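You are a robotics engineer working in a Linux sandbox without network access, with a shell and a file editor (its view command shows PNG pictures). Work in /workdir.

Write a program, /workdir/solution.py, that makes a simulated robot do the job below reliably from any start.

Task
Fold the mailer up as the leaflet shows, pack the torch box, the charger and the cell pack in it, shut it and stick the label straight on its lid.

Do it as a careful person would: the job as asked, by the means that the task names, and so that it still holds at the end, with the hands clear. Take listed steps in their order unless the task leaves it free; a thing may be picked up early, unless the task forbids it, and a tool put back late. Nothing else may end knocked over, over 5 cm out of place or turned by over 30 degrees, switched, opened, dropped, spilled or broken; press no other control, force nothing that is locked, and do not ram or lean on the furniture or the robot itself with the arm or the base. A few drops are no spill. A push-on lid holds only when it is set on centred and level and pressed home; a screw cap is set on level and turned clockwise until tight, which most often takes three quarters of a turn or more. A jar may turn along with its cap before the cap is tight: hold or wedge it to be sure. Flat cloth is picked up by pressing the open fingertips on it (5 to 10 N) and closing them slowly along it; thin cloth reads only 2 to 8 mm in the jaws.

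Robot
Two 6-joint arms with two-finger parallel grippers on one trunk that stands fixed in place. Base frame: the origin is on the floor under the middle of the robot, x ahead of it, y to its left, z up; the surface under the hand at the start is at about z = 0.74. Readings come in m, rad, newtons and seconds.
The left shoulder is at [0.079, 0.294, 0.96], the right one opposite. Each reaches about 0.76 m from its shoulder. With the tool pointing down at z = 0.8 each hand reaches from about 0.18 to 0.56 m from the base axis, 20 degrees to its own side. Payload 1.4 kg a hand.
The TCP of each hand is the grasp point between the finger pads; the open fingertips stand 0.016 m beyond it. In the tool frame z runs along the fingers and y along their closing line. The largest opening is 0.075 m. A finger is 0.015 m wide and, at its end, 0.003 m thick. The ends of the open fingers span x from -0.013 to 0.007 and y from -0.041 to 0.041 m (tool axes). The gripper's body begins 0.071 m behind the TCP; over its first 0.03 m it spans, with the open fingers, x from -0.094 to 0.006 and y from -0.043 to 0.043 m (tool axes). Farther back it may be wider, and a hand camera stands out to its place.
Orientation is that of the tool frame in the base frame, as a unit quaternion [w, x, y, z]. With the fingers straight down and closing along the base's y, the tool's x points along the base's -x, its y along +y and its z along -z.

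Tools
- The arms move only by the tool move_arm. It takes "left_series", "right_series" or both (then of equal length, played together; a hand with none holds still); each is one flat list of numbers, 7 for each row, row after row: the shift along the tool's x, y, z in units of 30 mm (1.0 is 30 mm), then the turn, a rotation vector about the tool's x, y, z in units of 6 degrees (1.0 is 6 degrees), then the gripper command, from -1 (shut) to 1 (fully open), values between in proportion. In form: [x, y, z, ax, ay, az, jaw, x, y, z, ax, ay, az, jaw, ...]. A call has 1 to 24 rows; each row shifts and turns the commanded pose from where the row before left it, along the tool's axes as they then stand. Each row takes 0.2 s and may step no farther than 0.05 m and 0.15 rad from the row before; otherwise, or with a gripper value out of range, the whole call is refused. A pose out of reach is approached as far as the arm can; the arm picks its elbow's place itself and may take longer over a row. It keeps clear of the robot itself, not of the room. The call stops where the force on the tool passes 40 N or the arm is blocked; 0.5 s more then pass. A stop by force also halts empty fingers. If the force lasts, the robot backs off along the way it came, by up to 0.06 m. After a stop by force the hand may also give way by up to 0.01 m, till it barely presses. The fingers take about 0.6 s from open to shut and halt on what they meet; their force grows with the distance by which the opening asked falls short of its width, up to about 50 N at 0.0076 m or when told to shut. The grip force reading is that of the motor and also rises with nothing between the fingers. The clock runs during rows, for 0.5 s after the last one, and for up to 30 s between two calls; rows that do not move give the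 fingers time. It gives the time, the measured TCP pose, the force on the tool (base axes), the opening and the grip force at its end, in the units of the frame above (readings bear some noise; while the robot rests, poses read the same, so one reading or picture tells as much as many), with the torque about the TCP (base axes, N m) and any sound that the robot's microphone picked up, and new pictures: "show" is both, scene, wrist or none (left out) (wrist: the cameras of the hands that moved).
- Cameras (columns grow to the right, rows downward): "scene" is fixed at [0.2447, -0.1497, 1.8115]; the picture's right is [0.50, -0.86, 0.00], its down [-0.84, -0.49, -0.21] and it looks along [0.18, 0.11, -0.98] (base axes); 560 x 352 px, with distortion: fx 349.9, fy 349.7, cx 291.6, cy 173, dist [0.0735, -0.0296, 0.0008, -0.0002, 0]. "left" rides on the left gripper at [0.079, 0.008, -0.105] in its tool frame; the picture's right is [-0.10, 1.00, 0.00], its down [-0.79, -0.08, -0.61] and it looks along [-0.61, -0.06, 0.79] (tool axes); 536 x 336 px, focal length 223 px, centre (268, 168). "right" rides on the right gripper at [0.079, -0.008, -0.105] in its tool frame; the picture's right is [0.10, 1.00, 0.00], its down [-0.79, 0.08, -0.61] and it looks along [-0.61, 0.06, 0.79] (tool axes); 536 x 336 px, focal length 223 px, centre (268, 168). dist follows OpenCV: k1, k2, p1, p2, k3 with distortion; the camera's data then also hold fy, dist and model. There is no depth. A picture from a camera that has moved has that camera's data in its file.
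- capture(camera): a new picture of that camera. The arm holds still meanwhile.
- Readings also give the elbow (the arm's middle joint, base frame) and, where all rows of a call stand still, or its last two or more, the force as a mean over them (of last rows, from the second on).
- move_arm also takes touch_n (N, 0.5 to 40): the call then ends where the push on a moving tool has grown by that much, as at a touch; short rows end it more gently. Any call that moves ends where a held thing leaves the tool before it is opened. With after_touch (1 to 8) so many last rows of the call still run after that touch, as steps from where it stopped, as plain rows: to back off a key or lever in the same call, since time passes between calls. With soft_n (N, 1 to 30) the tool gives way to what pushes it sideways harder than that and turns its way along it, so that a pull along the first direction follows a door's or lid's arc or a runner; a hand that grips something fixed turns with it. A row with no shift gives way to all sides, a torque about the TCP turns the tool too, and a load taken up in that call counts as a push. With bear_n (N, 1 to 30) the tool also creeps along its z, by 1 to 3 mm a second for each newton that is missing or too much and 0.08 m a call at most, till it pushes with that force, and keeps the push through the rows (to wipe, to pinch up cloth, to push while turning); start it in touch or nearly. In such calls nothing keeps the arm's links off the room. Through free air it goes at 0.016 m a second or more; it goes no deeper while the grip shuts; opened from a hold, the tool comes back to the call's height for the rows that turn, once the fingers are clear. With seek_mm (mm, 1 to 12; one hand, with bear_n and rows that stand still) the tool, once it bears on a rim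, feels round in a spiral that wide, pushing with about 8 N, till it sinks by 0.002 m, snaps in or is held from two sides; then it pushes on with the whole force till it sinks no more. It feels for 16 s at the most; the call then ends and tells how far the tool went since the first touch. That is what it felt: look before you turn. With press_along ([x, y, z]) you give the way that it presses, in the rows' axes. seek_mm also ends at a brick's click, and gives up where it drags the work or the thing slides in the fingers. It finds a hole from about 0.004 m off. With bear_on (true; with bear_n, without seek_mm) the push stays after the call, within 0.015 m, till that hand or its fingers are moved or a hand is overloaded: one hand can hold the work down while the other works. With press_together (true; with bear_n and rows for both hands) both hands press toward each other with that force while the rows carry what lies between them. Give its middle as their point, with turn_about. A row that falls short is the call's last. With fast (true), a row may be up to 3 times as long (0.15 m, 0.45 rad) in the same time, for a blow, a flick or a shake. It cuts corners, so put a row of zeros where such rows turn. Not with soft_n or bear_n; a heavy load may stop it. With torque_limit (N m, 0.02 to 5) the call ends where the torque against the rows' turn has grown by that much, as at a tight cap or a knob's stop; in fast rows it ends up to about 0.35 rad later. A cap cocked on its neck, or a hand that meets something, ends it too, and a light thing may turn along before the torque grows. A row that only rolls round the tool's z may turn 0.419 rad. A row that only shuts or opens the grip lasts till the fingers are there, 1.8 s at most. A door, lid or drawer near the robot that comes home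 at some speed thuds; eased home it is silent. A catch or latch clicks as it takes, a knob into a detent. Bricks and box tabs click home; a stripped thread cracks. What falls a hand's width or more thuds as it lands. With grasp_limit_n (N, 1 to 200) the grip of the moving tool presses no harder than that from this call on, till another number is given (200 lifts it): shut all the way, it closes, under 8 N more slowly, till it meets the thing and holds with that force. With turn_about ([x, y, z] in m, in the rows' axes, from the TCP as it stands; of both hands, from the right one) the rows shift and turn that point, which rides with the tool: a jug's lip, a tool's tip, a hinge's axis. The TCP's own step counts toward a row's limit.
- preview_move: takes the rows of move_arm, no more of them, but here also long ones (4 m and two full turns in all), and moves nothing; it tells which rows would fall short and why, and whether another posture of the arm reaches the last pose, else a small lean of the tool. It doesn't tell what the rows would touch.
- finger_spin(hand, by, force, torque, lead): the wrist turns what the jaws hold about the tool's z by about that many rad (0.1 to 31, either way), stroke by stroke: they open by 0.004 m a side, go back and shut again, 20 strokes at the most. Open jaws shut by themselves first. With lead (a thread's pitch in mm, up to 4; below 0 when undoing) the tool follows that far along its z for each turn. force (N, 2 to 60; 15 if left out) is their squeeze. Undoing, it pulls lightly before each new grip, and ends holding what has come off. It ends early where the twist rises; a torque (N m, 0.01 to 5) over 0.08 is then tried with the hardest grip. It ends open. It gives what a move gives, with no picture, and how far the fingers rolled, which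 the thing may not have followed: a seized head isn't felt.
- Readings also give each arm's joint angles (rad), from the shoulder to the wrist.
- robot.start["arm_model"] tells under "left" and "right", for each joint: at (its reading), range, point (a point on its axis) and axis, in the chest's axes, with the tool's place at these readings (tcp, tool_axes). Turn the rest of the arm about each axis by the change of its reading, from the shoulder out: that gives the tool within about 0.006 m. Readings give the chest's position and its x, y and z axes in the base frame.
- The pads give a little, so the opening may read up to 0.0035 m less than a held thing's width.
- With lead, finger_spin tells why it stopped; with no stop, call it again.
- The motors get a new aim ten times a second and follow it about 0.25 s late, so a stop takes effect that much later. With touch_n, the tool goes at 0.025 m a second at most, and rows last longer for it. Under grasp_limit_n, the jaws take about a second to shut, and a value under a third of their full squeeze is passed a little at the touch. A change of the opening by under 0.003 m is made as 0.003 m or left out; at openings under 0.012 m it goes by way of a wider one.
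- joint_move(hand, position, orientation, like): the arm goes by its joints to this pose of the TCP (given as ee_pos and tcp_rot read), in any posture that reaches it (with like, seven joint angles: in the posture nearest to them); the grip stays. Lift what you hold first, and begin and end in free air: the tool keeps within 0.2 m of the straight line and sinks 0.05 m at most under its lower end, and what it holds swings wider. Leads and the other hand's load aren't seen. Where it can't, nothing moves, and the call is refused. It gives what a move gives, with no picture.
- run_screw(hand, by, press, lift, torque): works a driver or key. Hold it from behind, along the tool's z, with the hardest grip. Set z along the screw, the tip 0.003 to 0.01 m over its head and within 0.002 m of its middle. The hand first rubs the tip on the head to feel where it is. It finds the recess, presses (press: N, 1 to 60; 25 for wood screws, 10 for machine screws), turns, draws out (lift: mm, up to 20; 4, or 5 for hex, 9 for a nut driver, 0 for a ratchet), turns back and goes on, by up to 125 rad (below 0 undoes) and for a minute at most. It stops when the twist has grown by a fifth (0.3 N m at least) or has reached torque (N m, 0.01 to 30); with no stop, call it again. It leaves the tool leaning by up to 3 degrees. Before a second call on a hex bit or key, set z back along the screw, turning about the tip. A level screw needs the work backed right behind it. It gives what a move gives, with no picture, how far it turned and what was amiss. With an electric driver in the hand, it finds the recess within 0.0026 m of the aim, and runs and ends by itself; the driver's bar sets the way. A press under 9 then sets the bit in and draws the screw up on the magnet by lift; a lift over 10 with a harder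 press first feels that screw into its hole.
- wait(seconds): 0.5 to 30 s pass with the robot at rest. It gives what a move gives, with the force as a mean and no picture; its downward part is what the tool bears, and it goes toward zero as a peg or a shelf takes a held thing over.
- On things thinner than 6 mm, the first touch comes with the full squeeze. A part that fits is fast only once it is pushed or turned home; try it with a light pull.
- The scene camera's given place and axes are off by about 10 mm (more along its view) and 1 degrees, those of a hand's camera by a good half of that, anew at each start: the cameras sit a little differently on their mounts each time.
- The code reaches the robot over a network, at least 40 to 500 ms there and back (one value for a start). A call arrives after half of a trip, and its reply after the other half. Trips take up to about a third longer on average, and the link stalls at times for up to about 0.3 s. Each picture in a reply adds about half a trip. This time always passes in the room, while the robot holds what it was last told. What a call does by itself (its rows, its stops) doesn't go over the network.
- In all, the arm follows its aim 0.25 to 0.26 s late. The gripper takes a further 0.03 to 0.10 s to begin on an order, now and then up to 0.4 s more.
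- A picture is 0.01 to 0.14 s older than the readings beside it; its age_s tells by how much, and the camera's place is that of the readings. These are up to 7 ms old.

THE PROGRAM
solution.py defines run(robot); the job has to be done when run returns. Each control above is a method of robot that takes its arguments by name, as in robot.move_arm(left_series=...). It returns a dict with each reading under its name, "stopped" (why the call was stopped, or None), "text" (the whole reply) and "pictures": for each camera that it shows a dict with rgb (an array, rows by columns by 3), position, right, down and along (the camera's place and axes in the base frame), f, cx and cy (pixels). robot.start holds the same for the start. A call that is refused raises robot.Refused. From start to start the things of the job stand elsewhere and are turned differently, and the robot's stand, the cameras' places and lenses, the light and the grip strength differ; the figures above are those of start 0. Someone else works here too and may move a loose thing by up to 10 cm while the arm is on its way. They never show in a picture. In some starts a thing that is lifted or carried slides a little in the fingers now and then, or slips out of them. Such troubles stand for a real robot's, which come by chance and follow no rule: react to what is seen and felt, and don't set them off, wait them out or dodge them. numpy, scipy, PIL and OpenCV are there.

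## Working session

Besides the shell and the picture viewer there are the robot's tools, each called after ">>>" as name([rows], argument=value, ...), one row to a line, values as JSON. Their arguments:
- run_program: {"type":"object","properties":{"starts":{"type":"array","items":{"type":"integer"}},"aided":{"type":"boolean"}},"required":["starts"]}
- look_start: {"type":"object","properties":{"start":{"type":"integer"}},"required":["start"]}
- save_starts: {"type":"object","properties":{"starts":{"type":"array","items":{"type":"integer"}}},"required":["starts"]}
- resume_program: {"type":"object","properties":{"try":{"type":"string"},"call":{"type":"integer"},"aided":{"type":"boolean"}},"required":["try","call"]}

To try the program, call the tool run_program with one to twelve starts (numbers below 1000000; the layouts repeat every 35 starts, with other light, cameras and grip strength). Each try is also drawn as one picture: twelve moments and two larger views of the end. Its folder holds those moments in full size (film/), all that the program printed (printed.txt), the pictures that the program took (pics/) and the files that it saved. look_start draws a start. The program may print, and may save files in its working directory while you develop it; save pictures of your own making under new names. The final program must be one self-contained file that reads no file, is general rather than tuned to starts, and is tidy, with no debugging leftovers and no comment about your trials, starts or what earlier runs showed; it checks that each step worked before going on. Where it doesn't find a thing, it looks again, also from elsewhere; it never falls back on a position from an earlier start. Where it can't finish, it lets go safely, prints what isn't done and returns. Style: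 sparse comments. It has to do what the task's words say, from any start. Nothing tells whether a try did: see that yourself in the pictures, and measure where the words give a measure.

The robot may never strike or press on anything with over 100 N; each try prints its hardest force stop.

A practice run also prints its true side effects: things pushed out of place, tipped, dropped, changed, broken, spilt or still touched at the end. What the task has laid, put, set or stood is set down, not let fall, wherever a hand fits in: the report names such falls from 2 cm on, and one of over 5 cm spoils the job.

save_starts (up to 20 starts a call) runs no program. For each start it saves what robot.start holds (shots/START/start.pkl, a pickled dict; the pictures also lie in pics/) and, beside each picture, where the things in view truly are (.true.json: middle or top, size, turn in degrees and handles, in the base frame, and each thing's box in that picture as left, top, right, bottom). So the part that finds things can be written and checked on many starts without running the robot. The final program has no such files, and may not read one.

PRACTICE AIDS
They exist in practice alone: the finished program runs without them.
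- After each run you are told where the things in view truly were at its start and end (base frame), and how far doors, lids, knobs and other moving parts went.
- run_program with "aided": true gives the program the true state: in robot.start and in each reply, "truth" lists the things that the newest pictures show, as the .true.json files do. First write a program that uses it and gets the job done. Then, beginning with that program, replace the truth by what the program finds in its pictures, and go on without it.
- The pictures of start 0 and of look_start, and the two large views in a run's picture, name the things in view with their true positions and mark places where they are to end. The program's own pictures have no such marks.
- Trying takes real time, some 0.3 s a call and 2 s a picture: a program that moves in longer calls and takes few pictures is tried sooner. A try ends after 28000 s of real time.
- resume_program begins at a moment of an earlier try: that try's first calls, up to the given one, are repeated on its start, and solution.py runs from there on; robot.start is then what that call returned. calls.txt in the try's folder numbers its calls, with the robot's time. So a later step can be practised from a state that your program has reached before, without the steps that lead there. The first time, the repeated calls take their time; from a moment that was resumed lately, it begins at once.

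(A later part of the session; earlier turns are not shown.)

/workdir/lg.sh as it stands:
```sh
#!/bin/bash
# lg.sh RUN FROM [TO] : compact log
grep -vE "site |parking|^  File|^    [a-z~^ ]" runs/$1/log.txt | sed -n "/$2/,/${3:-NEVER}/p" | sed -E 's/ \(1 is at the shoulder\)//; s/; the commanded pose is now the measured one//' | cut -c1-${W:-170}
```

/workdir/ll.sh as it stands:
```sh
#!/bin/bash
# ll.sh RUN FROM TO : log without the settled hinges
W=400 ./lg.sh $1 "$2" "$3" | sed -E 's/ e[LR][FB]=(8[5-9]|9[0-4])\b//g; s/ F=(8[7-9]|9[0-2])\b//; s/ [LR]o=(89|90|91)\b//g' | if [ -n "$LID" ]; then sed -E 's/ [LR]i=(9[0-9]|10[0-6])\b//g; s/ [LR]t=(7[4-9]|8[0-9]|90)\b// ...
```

View /workdir/v/a.png

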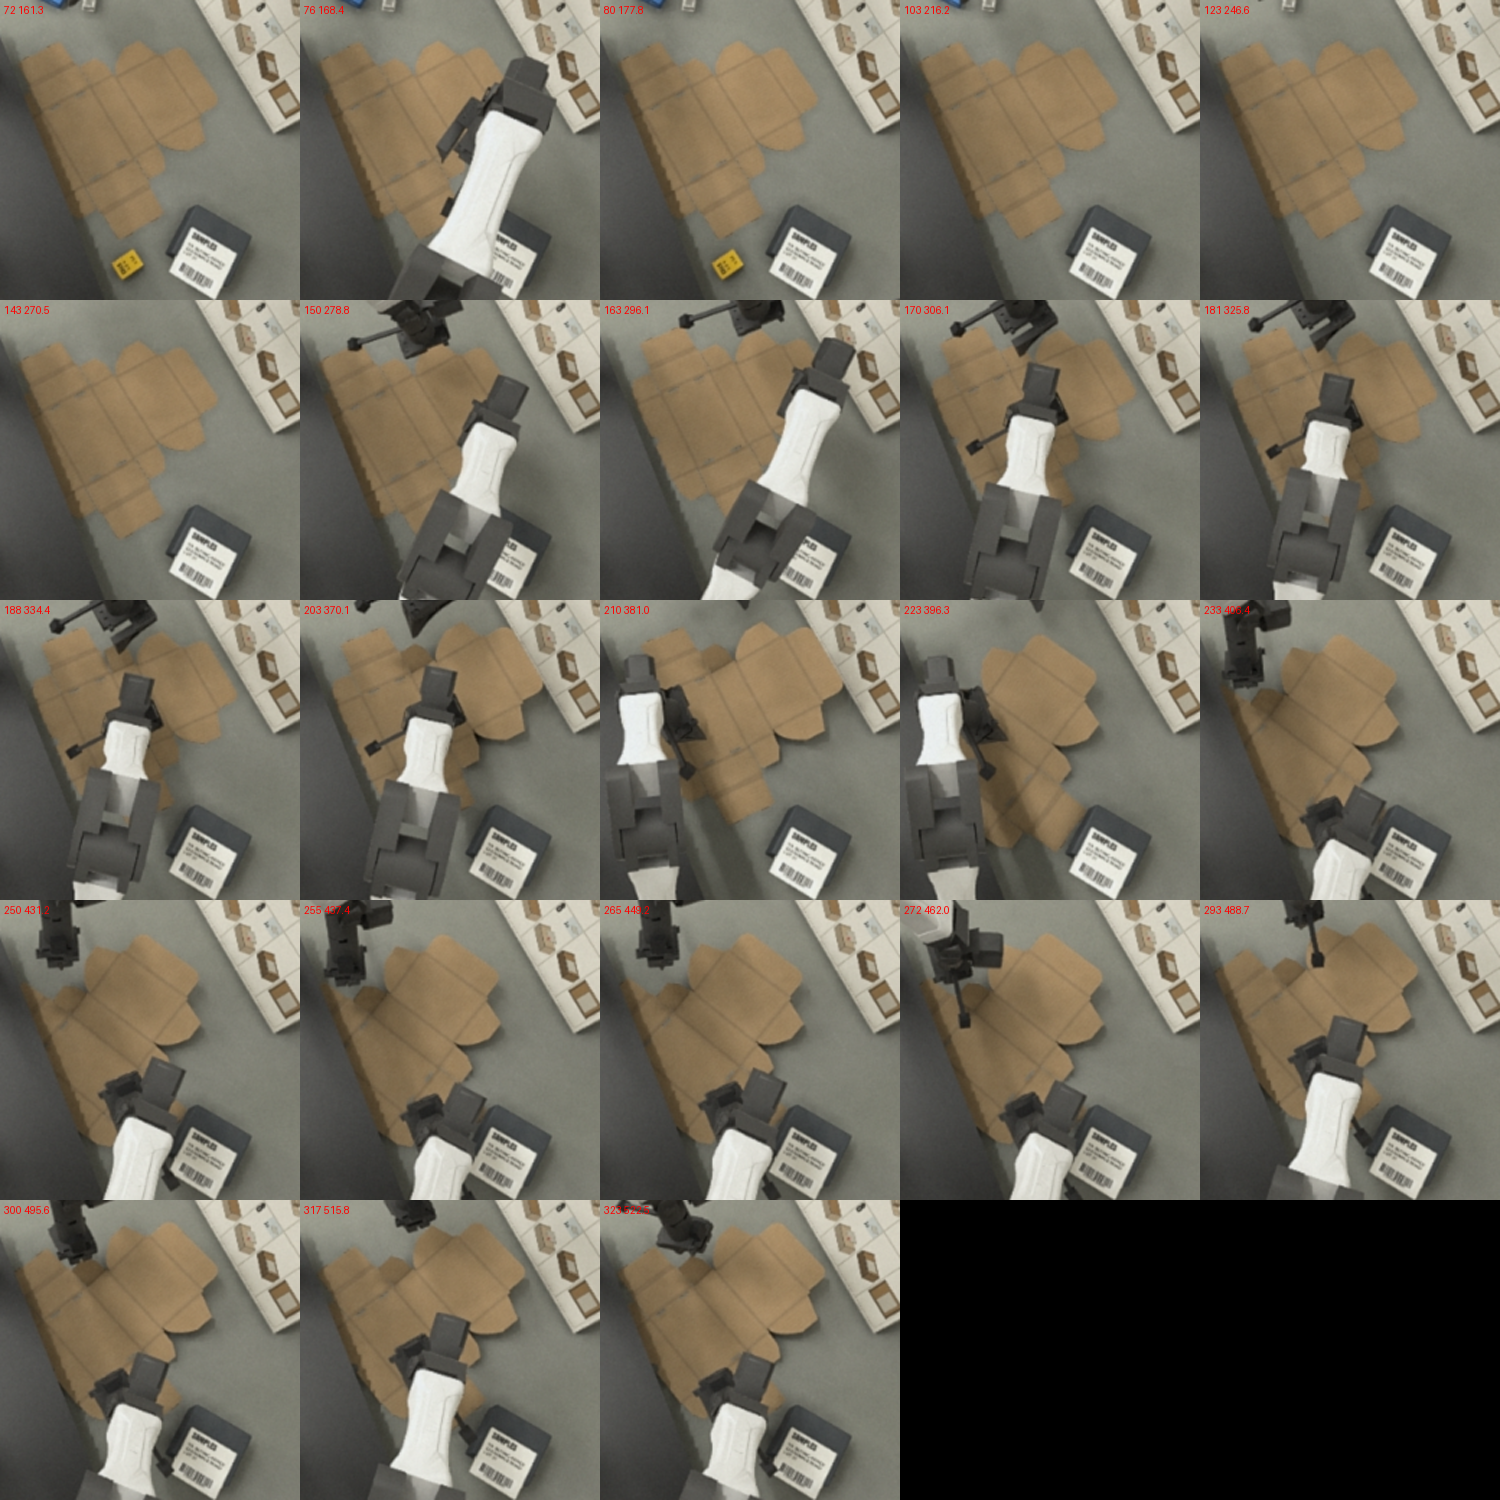

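```bash
cd /workdir; sed -n 203,236p runs/120_start66/calls.txt | tr '\n' ';'; echo; sed -n '/^class Rig/,$p' lib.py; grep -n "def forcing" -A12 lib.py; grep -l "stop" runs/11[124]_*/log.txt | head -40 >/dev/null; grep -n -i "stopped\|STOP" runs/11[124]_*/log.txt | cut -c1-200 | head -30
```

```text
203 370.1 s move_arm;204 375.6 s move_arm;205 376.9 s move_arm;206 377.1 s capture;207 377.3 s capture;208 377.6 s capture;209 379.2 s move_arm;210 381.0 s move_arm;211 382.2 s move_arm;212 383.7 s move_arm;213 385.2 s move_arm;214 386.3 s move_arm;215 387.4 s move_arm;216 388.5 s move_arm;217 389.6 s move_arm;218 390.7 s move_arm;219 391.9 s move_arm;220 393.0 s move_arm;221 394.1 s move_arm;222 396.1 s move_arm;223 396.3 s capture;224 396.6 s capture;225 396.8 s capture;226 399.4 s move_arm;227 400.9 s move_arm;228 401.0 s capture;229 401.3 s capture;230 401.5 s capture;231 403.4 s move_arm;232 405.1 s move_arm;233 406.4 s move_arm;234 407.6 s move_arm;235 408.7 s move_arm;236 409.8 s move_arm;
class Rig:
    """Leads the hands by their true poses; `flaws` are the joints' offsets and the shift of each arm's foot."""

    def __init__(self, robot):
        self.robot, self.clicks, self.stopped = robot, 0, ''
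        self.note(robot.start)
        self.flaws = {h: np.zeros(12) for h in HANDS}
        self.cmd = {h: self.pose(h) for h in HANDS}
        self.jaw = {h: self.width(h) for h in HANDS}

    def note(self, reply):
        self.last, self.pictures = reply, dict(reply.get('pictures') or {})
        self.clicks += sum(line.count('click') for line in reply['text'].splitlines() if 'heard' in line)
        return reply

    def wait(self, seconds):
        return self.note(self.robot.wait(seconds=seconds))

    def reading(self, hand):
        w, x, y, z = self.last[hand + '_tcp_rot']
        return frame(self.last[hand + '_ee_pos'], Rot.from_quat([x, y, z, w]).as_matrix())

    def truly(self, hand, T):
        return mounting(hand, self.flaws[hand]) @ bent(hand, T, self.flaws[hand][:6])

    def as_read(self, hand, T):
        return bent(hand, inv(mounting(hand, self.flaws[hand])) @ T, -self.flaws[hand][:6])

    def pose(self, hand):
        return self.truly(hand, self.reading(hand))

    def reach(self, hand, T):
        T = self.as_read(hand, T)
        return min(trunk_gap(T), ik(hand, T)[1] / 5)

    def width(self, hand):
        return self.last[hand + '_width']

    def force(self, hand):
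        return np.array(self.last[hand + '_ft_force'])

    def play(self, paths, tries=2, **options):
        """paths: hand -> equally long lists of (pose, opening)."""
        n = len(next(iter(paths.values())))
        size = int(np.ceil(n / np.ceil(n / 24)))
        pressing = {h: self.cmd[h] for h in HANDS if h not in paths and spread(self.cmd[h], self.pose(h)) > 0.015}
        for i in range(0, n, size):
            call = dict(options)
            for hand, path in paths.items():
                rows, T = [], self.as_read(hand, self.cmd[hand])
                for U, jaw in path[i:i + size]:
                    D = inv(T) @ self.as_read(hand, U)
                    shift, turn = D[:3, 3], rotvec(D[:3, :3])
                    step = np.r_[shift, turn] / max(1, norm(shift) / 0.049, norm(turn) / 0.149)
                    rows += [*(step[:3] / 0.03), *(deg(step[3:]) / 6), np.clip(jaw / 0.0375 - 1, -1, 1)]
                    T = T @ twist(step)
                call[hand + '_series'] = [float(v) for v in rows]
                self.cmd[hand], self.jaw[hand] = U, jaw
            stopped = self.stopped = self.note(self.robot.move_arm(**call))['stopped'] or ''
            if stopped:
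                self.cmd = {h: self.pose(h) for h in HANDS}
                if pressing:
                    self.move(**pressing)
                self.stopped = stopped
                break
            if 'short by' in self.last['text']:
                off = sum(np.array([spread(T, self.pose(h)) for T, _ in path[i:i + size]]) for h, path in paths.items())
                done = i + len(off) - int(np.argmin(off[::-1]))
                for hand, path in paths.items():
                    self.cmd[hand], self.jaw[hand] = path[done - 1]
                if done < n and tries:
                    self.play({h: path[done:] for h, path in paths.items()}, tries - 1, **options)
                break

    def move(self, step=0.03, turn=0.12, rest=0, left=None, right=None, **options):
        """Straight legs through waypoints, each a pose or (pose, opening); two hands keep in step."""
        ways = {h: w if isinstance(w, list) else [w] for h, w in (('left', left), ('right', right)) if w is not None}
        now = {h: (self.cmd[h], self.jaw[h]) for h in ways}
        paths = {h: [] for h in ways}
        for k in range(max(map(len, ways.values()))):
            goal, n = {}, 1
            for h, w in ways.items():
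                g = w[min(k, len(w) - 1)]
                goal[h] = g if isinstance(g, tuple) else (g, now[h][1])
                D = inv(now[h][0]) @ goal[h][0]
                n = max(n, int(np.ceil(max(norm(D[:3, 3]) / step, norm(rotvec(D[:3, :3])) / turn))))
            for h in ways:
                paths[h] += [(blend(now[h][0], goal[h][0], (i + 1) / n), goal[h][1]) for i in range(n)]
            now = goal
        for h in ways:
            paths[h] += [now[h]] * rest
        self.play(paths, **options)

    def go(self, hand, way, **options):
        self.move(**{hand: way}, **options)

    def insist(self, **move):
        """A move that is taken up again when it ends because card has shifted between the fingers."""
        for _ in range(3):
            self.move(**move)
            if 'held' not in self.stopped:
                return
146:def forcing(hand, T, force, point):
147-    """The command under which the soft arm rests at T while `point` (tool frame) pushes with `force`."""
148-    q = ik(hand, T)[0]
149-    J = np.array([apply(fk(hand, q + d), point) - apply(fk(hand, q), point) for d in np.eye(6) * 1e-4]) / 1e-4
150-    return bent(hand, T, J @ force / STIFF)
151-
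152-
153-# Balls (x, y, z, radius) that fill the hand and a shut finger, in the tool frame, and the wrist, about its centre.
154-HAND_BALLS = vec([-10, 32, -82, 15], [-10, 0, -84, 15], [-10, -32, -82, 15], [-86, 33, -80, 13], [-86, 0, -82, 13],
155-                 [-86, -33, -80, 13], [-48, 0, -98, 33], [-44, 0, -135, 35], [90, 0, -127, 15], [56, 0, -104, 14]) / 1000
156-FINGER_BALLS = vec([4, 2, 13, 3], [-9, 2, 13, 3], [1, 4, 0, 5], [-22, 4, 0, 4], [0, 6, -16, 7], [-19, 6, -16, 6],
157-                   [-37, 5, -16, 5], [-3, 9, -35, 9], [-28, 8, -35, 8], [-52, 7, -35, 7], [-6, 12, -58, 12],
158-                   [-38, 11, -58, 11], [-70, 10, -58, 10]) / 1000
runs/111_start15/log.txt:272:   ! #658 stopped in row 4 (right hand): the force on the tool passed its limit at 52 N (the readings are from after the stop); the commanded pose is now the measured one
runs/111_start15/log.txt:274:   ! #659 stopped in row 6 (right hand): the force on the tool passed its limit at 45 N (the readings are from after the stop); the commanded pose is now the measured one
runs/111_start2/log.txt:132:   ! #260 stopped in row 5 (left hand): the force on the tool passed its limit at 41 N (the readings are from after the stop); the commanded pose is now the measured one
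runs/111_start2/log.txt:244:   ! #507 stopped in row 6 (right hand): the held thing left the tool; the commanded pose is now the measured one
runs/111_start21/log.txt:124:   ! #252 stopped in row 2 (left hand): the held thing left the tool; the commanded pose is now the measured one
runs/111_start31/log.txt:128:   ! #252 stopped in row 2 (left hand): the held thing left the tool; the commanded pose is now the measured one
runs/111_start4/log.txt:114:   ! #267 stopped in row 2 (right hand): the force on the tool passed its limit at 40 N (the readings are from after the stop); the commanded pose is now the measured one
runs/111_start4/log.txt:115:   ! #268 stopped in row 5 (right hand): the force on the tool passed its limit at 40 N (the readings are from after the stop); the commanded pose is now the measured one
runs/111_start4/log.txt:118:   ! #269 right hand : row 3 (row 3: the arm can't take that pose from this posture; short by 0.008 m and 0.0 rad) / stopped in row 4 (right hand): the force on the tool pa
runs/112_start1/log.txt:112:   ! #223 stopped in row 2 (left hand): the held thing left the tool; the commanded pose is now the measured one
runs/112_start1/log.txt:151:   ! #286 stopped in row 13 (left hand): the held thing left the tool; the commanded pose is now the measured one
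runs/112_start12/log.txt:133:   ! #251 stopped in row 2 (left hand): the held thing left the tool; the commanded pose is now the measured one
runs/112_start12/log.txt:136:   ! #254 stopped in row 1 (left hand): the held thing left the tool; the commanded pose is now the measured one
runs/112_start18/log.txt:135:   ! #307 stopped in row 8 (left hand): the arm was blocked; the commanded pose is now the measured one
runs/112_start18/log.txt:263:   ! #466 stopped in row 1 (left hand): the arm was blocked; the commanded pose is now the measured one
runs/112_start18/log.txt:277:   ! #489 stopped in row 3 (left hand): the held thing left the tool; the commanded pose is now the measured one
runs/112_start18/log.txt:281:   ! #493 stopped in row 3 (left hand): the arm was blocked; the commanded pose is now the measured one
runs/112_start18/log.txt:283:   ! #494 stopped in row 16 (left hand): the arm was blocked; the commanded pose is now the measured one
runs/112_start18/log.txt:285:   ! #495 stopped in row 16 (left hand): the arm was blocked; the commanded pose is now the measured one
runs/112_start18/log.txt:287:   ! #496 stopped in row 16 (left hand): the arm was blocked; the commanded pose is now the measured one
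runs/112_start18/log.txt:289:   ! #497 stopped in row 15 (left hand): the arm was blocked; the commanded pose is now the measured one
runs/112_start18/log.txt:291:   ! #498 stopped in row 15 (left hand): the arm was blocked; the commanded pose is now the measured one
runs/112_start18/log.txt:293:   ! #499 stopped in row 15 (left hand): the arm was blocked; the commanded pose is now the measured one
runs/112_start19/log.txt:132:   ! #301 stopped in row 2 (left hand): the held thing left the tool; the commanded pose is now the measured one
runs/112_start19/log.txt:157:   ! #338 stopped in row 1 (right hand): the held thing left the tool; the commanded pose is now the measured one
runs/112_start19/log.txt:245:   ! #564 stopped in row 4 (right hand): the held thing left the tool; the commanded pose is now the measured one
runs/112_start19/log.txt:249:   ! #567 stopped in row 10 (right hand): the held thing left the tool; the commanded pose is now the measured one
runs/112_start27/log.txt:114:   ! #262 stopped in row 1 (left hand): the held thing left the tool; the commanded pose is now the measured one
runs/112_start29/log.txt:157:   ! #369 stopped in row 3 (left hand): the held thing left the tool; the commanded pose is now the measured one
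runs/112_start29/log.txt:161:   ! #373 stopped in row 1 (left hand): the held thing left the tool; the commanded pose is now the measured one
```

```bash
cd /workdir; for d in runs/11[124]_*; do echo "$(basename $d) $(grep -a ' pin ' $d/log.txt | sed -n 2p | cut -c1-170)"; echo "      $(grep -a ' 135 ' $d/log.txt | head -1 | cut -c1-170)"; done | head -80
```

```text
111_start0 #148 pin r tip 49 -45 -1 F 2 1 21 w0.0 | = (392 45 -92)
      #150 135 l tip -58 -7 84 F -1 6 3 w0.0 | B=136 lid=4 eLB=-2 wL=14 (398 36 -102)
111_start10 #172 pin r tip 51 -43 1 F 0 -1 20 w0.0 | = (379 46 -92)
      #174 135 l tip -59 -6 84 F -2 4 4 w0.0 | B=135 lid=4 eRB=-2 wL=14 (386 37 -101)
111_start13 #178 pin r tip 49 -42 -2 F 1 -1 20 w0.0 | B=15 eLB=9 (405 46 -93)
      #180 135 l tip -62 -1 85 F -1 5 4 w0.0 | B=136 lid=3 eLB=-2 eRB=-3 wL=15 (411 36 -104)
111_start15 #302 pin r tip 49 -23 1 F 1 -1 17 w0.0 | = (343 3 -86)
      #304 135 l tip -61 6 92 F -3 7 5 w0.0 | B=135 lid=-2 wL=14 (352 -6 -97)
111_start2 #135 pin r tip 48 -43 -1 F 0 -1 20 w0.0 | = (381 130 -84)
      #137 135 l tip -61 -2 89 F -2 6 5 w0.0 | B=136 eLB=-2 eRB=-3 wL=15 (390 121 -94)
111_start21 #146 pin r tip 51 -44 1 F 1 -1 20 w0.0 | B=16 eLB=9 (392 49 -90)
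      #148 135 l tip -60 -3 85 F -2 5 4 w0.0 | B=136 lid=3 eLB=-2 wL=14 (399 40 -100)
111_start3 
      
111_start30 #116 pin r tip 49 -42 -0 F -0 -2 20 w0.0 | B=15 eLB=9 (385 118 -83)
      #66 lag (383 142 -88) [1.93 -1.9 0.515] [-4.7 3.27 0.778] | = (388 135 -89)
111_start31 #128 pin r tip 48 -25 -0 F 2 -0 12 w0.0 | = (343 134 -88)
      #130 135 l tip -62 -5 90 F -3 6 5 w0.0 | B=136 lid=-2 tuck=-13 eLB=-2 eRB=-3 wL=14 (348 125 -97)
111_start4 #209 pin r tip 48 -46 -3 F 4 -1 19 w0.0 | = (378 77 -93)
      #211 135 l tip -63 -4 84 F -2 8 3 w0.0 | B=137 lid=4 eLB=-4 eRB=-4 wL=14 (385 65 -104)
111_start5 
      
111_start9 #269 pin r tip 51 -45 -3 F 1 0 20 w0.0 | = (361 112 -90)
      #271 135 l tip -59 -10 85 F -1 5 3 w0.0 | B=136 lid=4 tuck=-7 eLB=-2 eRB=-3 wL=14 (367 103 -99)
112_start1 #105 pin r tip 49 -43 -2 F 2 -4 20 w0.0 | = (400 59 -88)
      #107 135 l tip -60 -3 87 F -2 7 5 w0.0 | B=135 eRB=-2 wL=15 (407 51 -97)
112_start12 #137 pin r tip 51 -43 0 F 2 -1 21 w0.0 | B=14 eLB=9 (390 32 -94)
      #139 135 l tip -59 -6 84 F -0 7 3 w0.0 | B=136 lid=4 eLB=-2 wL=15 (396 23 -103)
112_start18 #180 pin r tip 50 -43 -2 F 2 -2 20 w0.0 | = (396 54 -93)
      #182 135 l tip -63 -5 86 F -0 5 4 w0.0 | B=136 lid=2 eRB=-2 wL=14 (402 44 -104)
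112_start19 #184 pin r tip 47 -45 -1 F 1 1 20 w0.0 | = (380 47 -93)
      161 0.8385; 106 0.876; 118 0.9291; 175 0.8974; 122 0.9457; 137 0.8354; 183 0.9337; 106 0.8983; 144 0.8834; 135 0.8385; 188 0.843; 120 0.9375; #57 blank 0.9526 177 0.7696 
112_start27 #145 pin r tip 52 -41 0 F -1 -0 21 w0.0 | = (395 71 -88)
      #147 135 l tip -60 -4 85 F -1 6 3 w0.0 | B=135 eRB=-2 wL=15 (403 63 -97)
112_start29 #246 pin r tip 47 -41 1 F -1 0 19 w0.0 | = (386 61 -82)
      #248 135 l tip -61 2 87 F -6 8 6 w0.0 | B=136 tuck=-12 eLB=-2 wL=13 (396 52 -92)
112_start3 #120 pin r tip 48 -45 0 F -2 1 21 w0.0 | = (379 94 -92)
      #122 135 l tip -59 -8 84 F -2 4 3 w0.0 | B=136 lid=4 eLB=-2 wL=14 (385 85 -102)
112_start32 #351 pin r tip 50 -43 -1 F -1 -1 20 w0.0 | = (370 82 -89)
      #353 135 l tip -60 -5 85 F -0 5 3 w0.0 | B=136 lid=4 tuck=-9 eLB=-3 wL=13 (379 72 -99)
112_start4 #289 pin r tip 52 -45 -2 F 3 -0 20 w0.0 | = (374 87 -90)
      #97 lag 8 12 [-0.0164 -0.672 0.471] [1.35 2.89 -2] [4.26 -2.61 -2.42] [-1.33 -1.41 -5] | = (459 135 140)
112_start5 #107 pin r tip 49 -44 -0 F -1 1 20 w0.0 | = (381 69 -88)
      #109 135 l tip -63 -4 86 F 0 6 3 w0.0 | B=136 eLB=-2 eRB=-2 wL=13 (386 62 -96)
112_start6 #261 pin r tip 49 -43 1 F 1 -1 20 w0.0 | = (372 55 -80)
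      #263 135 l tip -62 6 89 F -4 5 7 w0.0 | B=135 eRB=-2 wL=12 (383 46 -90)
112_start7 #92 pin r tip 49 -45 -3 F -0 1 18 w0.0 | = (391 64 -89)
      #94 135 l tip -61 -2 85 F -1 6 4 w0.0 | B=136 lid=2 eLB=-2 eRB=-2 wL=14 (398 55 -98)
114_start14 #165 pin r tip 50 -43 -0 F 0 -0 21 w0.0 | = (378 73 -89)
      #167 135 l tip -59 -4 87 F -1 7 3 w0.0 | B=136 lid=3 tuck=-9 eLB=-2 wL=13 (387 64 -99)
114_start16 #392 pin r tip 48 -43 -4 F 2 -2 19 w0.0 | = (391 45 -86)
      #394 135 l tip -60 2 87 F -2 7 4 w0.0 | B=136 eLB=-2 eRB=-3 wL=13 (401 36 -96)
114_start18 #169 pin r tip 49 -43 -2 F 2 -1 21 w0.0 | = (393 48 -91)
      #171 135 l tip -62 -3 85 F -2 8 2 w0.0 | B=136 lid=2 eLB=-3 eRB=-3 wL=13 (402 37 -101)
114_start20 #161 pin r tip 45 -45 -1 F 1 -0 19 w0.0 | = (392 57 -90)
      #163 135 l tip -60 1 85 F -0 7 2 w0.0 | B=136 lid=2 eLB=-2 eRB=-3 wL=15 (399 47 -101)
114_start22 #147 pin r tip 49 -44 -0 F 2 1 22 w0.0 | B=16 eLB=9 (388 63 -89)
      160 0.9091; 188 0.9171; 139 0.8797; 196 0.9378; 148 0.9427; 108 0.8; 134 0.8816; 135 0.8824; 117 0.8667; 183 0.9015; 167 0.893; 137 0.9013; #32 blank 0.9339 219 0.9319 | 
114_start23 #180 pin r tip 51 -45 1 F -2 1 20 w0.0 | = (368 45 -89)
      #182 135 l tip -61 -6 83 F -2 5 2 w0.0 | B=136 lid=3 eLB=-2 wL=14 (374 37 -98)
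114_start24 #180 pin r tip 52 -46 -2 F -2 0 21 w0.0 | = (382 46 -90)
      #182 135 l tip -62 1 84 F -4 7 6 w0.0 | B=137 lid=2 eLB=-4 wL=15 (391 35 -101)
114_start26 #193 pin r tip 46 -43 -1 F 3 -1 20 w0.0 | = (381 75 -88)
      #195 135 l tip -63 -2 88 F -2 7 4 w0.0 | B=136 lid=2 eLB=-2 eRB=-3 wL=13 (390 65 -98)
114_start28 #202 pin r tip 50 -24 4 F 3 -1 9 w0.0 | B=15 eLB=9 (339 78 -85)
      #204 135 l tip -60 -3 88 F 1 5 5 w0.0 | B=136 lid=-2 eLB=-2 eRB=-3 wL=13 (346 70 -94)
114_start32 #331 pin r tip 49 -45 -1 F 1 1 17 w0.0 | = (364 118 -87)
      #333 135 l tip -60 -5 87 F 1 5 5 w0.0 | B=136 eLB=-2 eRB=-3 wL=12 (373 109 -95)
114_start33 #317 pin r tip 49 -45 -1 F -1 -1 20 w0.0 | = (391 61 -87)
      #319 135 l tip -62 -4 83 F 0 7 3 w0.0 | B=136 lid=2 eLB=-3 wL=15 (398 51 -96)
114_start34 #213 pin r tip 52 -44 -1 F -0 0 20 w0.0 | = (391 83 -86)
      #67 site right side (469 135 -110) 0.005757 0.02212 3.979e-07 1 | = (403 88 -77)
```

```bash
cd /workdir; python - <<'E'
import glob,re
d='runs/120_start66'
calls=[l.split() for l in open(d+'/calls.txt')]
caps=[c for c in calls if c[3]=='capture']
pics=sorted(glob.glob(d+'/pics/*.png'),key=lambda p:int(p.split('/')[-1].split('_')[0]))[3:]
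print(len(caps),len(pics))
m={c[0]:p.split('/')[-1] for c,p in zip(caps,pics)}
prev=0
for c in calls[170:250]:
    print(c[0],c[1],round(float(c[1])-prev,1),c[3][:4],m.get(c[0],''),end=' | '); prev=float(c[1])
E
echo; C=170 ./ll.sh 114_start34 200 290 | head -50; C=170 ./ll.sh 111_start31 100 140 | head -30
```

```text
172 172
171 309.4 309.4 move  | 172 312.6 3.2 move  | 173 314.8 2.2 move  | 174 316.7 1.9 move  | 175 318.4 1.7 move  | 176 319.8 1.4 move  | 177 321.5 1.7 move  | 178 321.6 0.1 capt 203_scene.png | 179 321.9 0.3 capt 204_left.png | 180 322.2 0.3 capt 205_right.png | 181 325.8 3.6 move  | 182 326.8 1.0 move  | 183 331.1 4.3 move  | 184 332.2 1.1 move  | 185 332.3 0.1 capt 210_scene.png | 186 332.6 0.3 capt 211_left.png | 187 332.8 0.2 capt 212_right.png | 188 334.4 1.6 move  | 189 335.9 1.5 move  | 190 336.8 0.9 move  | 191 337.7 0.9 move  | 192 338.6 0.9 move  | 193 342.2 3.6 move  | 194 347.1 4.9 move  | 195 350.6 3.5 move  | 196 352.1 1.5 move  | 197 352.2 0.1 capt 223_scene.png | 198 352.5 0.3 capt 224_left.png | 199 352.8 0.3 capt 225_right.png | 200 361.1 8.3 move  | 201 365.1 4.0 move  | 202 369.0 3.9 move  | 203 370.1 1.1 move  | 204 375.6 5.5 move  | 205 376.9 1.3 move  | 206 377.1 0.2 capt 233_scene.png | 207 377.3 0.2 capt 234_left.png | 208 377.6 0.3 capt 235_right.png | 209 379.2 1.6 move  | 210 381.0 1.8 move  | 211 382.2 1.2 move  | 212 383.7 1.5 move  | 213 385.2 1.5 move  | 214 386.3 1.1 move  | 215 387.4 1.1 move  | 216 388.5 1.1 move  | 217 389.6 1.1 move  | 218 390.7 1.1 move  | 219 391.9 1.2 move  | 220 393.0 1.1 move  | 221 394.1 1.1 move  | 222 396.1 2.0 move  | 223 396.3 0.2 capt 250_scene.png | 224 396.6 0.3 capt 251_left.png | 225 396.8 0.2 capt 252_right.png | 226 399.4 2.6 move  | 227 400.9 1.5 move  | 228 401.0 0.1 capt 255_scene.png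 | 229 401.3 0.3 capt 256_left.png | 230 401.5 0.2 capt 257_right.png | 231 403.4 1.9 move  | 232 405.1 1.7 move  | 233 406.4 1.3 move  | 234 407.6 1.2 move  | 235 408.7 1.1 move  | 236 409.8 1.1 move  | 237 411.7 1.9 move  | 238 411.9 0.2 capt 265_scene.png | 239 412.1 0.2 capt 266_left.png | 240 412.3 0.2 capt 267_right.png | 241 418.7 6.4 move  | 242 423.8 5.1 move  | 243 424.9 1.1 move  | 244 426.1 1.2 move  | 245 426.3 0.2 capt 272_scene.png | 246 426.5 0.2 capt 273_left.png | 247 426.8 0.3 capt 274_right.png | 248 428.3 1.5 move  | 249 429.9 1.6 move  | 250 431.2 1.3 move  | 
#239 tilted l tip -260 14 14 F 1 -1 1 w0.0 | Ro=6 B=80 lid=6 wR=46 floor=6 (378 144 -100)
#240 in l tip -206 13 9 F -2 1 -2 w0.0 | Ro=6 B=80 wR=46 floor=6 (378 144 -100)
   look #244 q0.68 lead 44/3 dM 2 0 -0.6 Li+4 B+9 wR+9
#244 up l tip -162 23 63 F 2 -2 1 w70.0 | Li=5 Lt=5 Lo=63 B=80 wL=-2 wR=46 (378 144 -100)
#245 borne r tip 93 25 9 F 2 1 14 w2.6 | Li=4 Lt=5 Lo=63 B=80 wL=-2 wR=46 (378 144 -100)
#246 ease 0.002734 r tip 93 28 12 F 1 0 4 w2.5 | Li=4 Lt=5 Lo=62 B=80 wL=-2 wR=46 (378 144 -100)
#247 62 70 0 l tip -122 16 64 F -2 1 -2 w70.0 | Li=4 Lt=5 Lo=85 B=80 wL=-2 wR=46 (378 144 -100)
#248 62 70 0 l tip -85 14 72 F -6 1 -1 w70.1 | Li=13 Lt=30 Ro=2 B=80 wL=-2 wR=46 floor=2 (377 145 -100)
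#249 45 62 0 l tip -78 12 59 F -6 1 3 w62.3 | Li=13 Lt=58 B=79 wL=-2 wR=46 (376 143 -99)
#250 25 55 -0.3227 l tip -74 13 43 F -3 1 3 w54.9 | Li=42 Lt=66 B=79 eLB=96 wL=-2 wR=46 (376 142 -99)
#251 10 48 -1.104 l tip -75 13 27 F -4 2 5 w47.6 | Li=76 Lt=58 B=79 wR=46 (376 142 -99)
   ! #252 stopped in row 2 (left hand): the held thing left the tool
#253 0 38 -2.333 l tip -79 16 18 F -3 1 7 w36.9 | Li=99 Lt=52 B=80 wR=46 (376 142 -99)
#254 0 27 -3.286 l tip -84 16 18 F -1 -1 8 w28.3 | Li=107 Lt=51 B=80 wR=46 (376 142 -99)
#256 pinch 25 l tip -95 16 18 F 0 -2 4 w9.1 | Li=123 Lt=56 B=81 wR=45 (377 141 -100)
#257 palm 8 l tip -95 15 17 F 0 -8 25 w8.7 | Li=120 Lt=60 B=82 wR=43 (377 141 -100)
#258 palm 16 l tip -94 13 13 F -1 -4 27 w8.7 | Li=119 Lt=60 B=82 wR=43 (377 141 -100)
#260 palm 22 l tip -95 10 11 F -0 -3 33 w8.8 | Li=115 Lt=64 B=83 wR=42 (377 141 -100)
#261 palm 27 l tip -95 10 10 F 0 -4 33 w8.8 | Li=114 Lt=66 B=83 wR=42 (378 141 -100)
#262 borne r tip 94 22 8 F -1 2 16 w2.6 | Li=113 Lt=67 B=83 wR=41 (377 141 -100)
#263 ease 0.002334 r tip 94 24 10 F -1 1 5 w2.6 | Li=112 Lt=68 B=83 wR=41 (377 141 -100)
#264 again l tip -90 15 14 F 1 -0 18 w31.8 | Li=84 Lt=77 B=83 wR=41 (377 141 -100)
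#265 pinch 25 l tip -94 17 17 F 0 -1 -0 w8.8 | Li=111 Lt=70 B=83 wR=41 (376 142 -99)
#266 palm 8 l tip -94 17 16 F -0 -6 21 w9.1 | Li=108 Lt=72 B=83 wR=40 (376 141 -100)
#267 palm 16 l tip -95 15 13 F -0 -5 26 w9.1 | Li=107 Lt=74 B=83 wR=40 (376 141 -100)
   ! #269 heard: click, click
#269 palm 22 l tip -95 12 10 F -1 -4 30 w9.2 | Li=100 Lt=80 B=84 wR=39 (376 141 -100)
   look #273 q0.54 dM 1 1 0.0 Lo+6 B+8 wR+17
#273 locked 2 | Li=100 Lt=80 B=84 wL=-2 wR=39 (376 141 -100)
#273 l tip -95 22 84 F 0 1 -3 w34.1 | = (376 141 -100)
```

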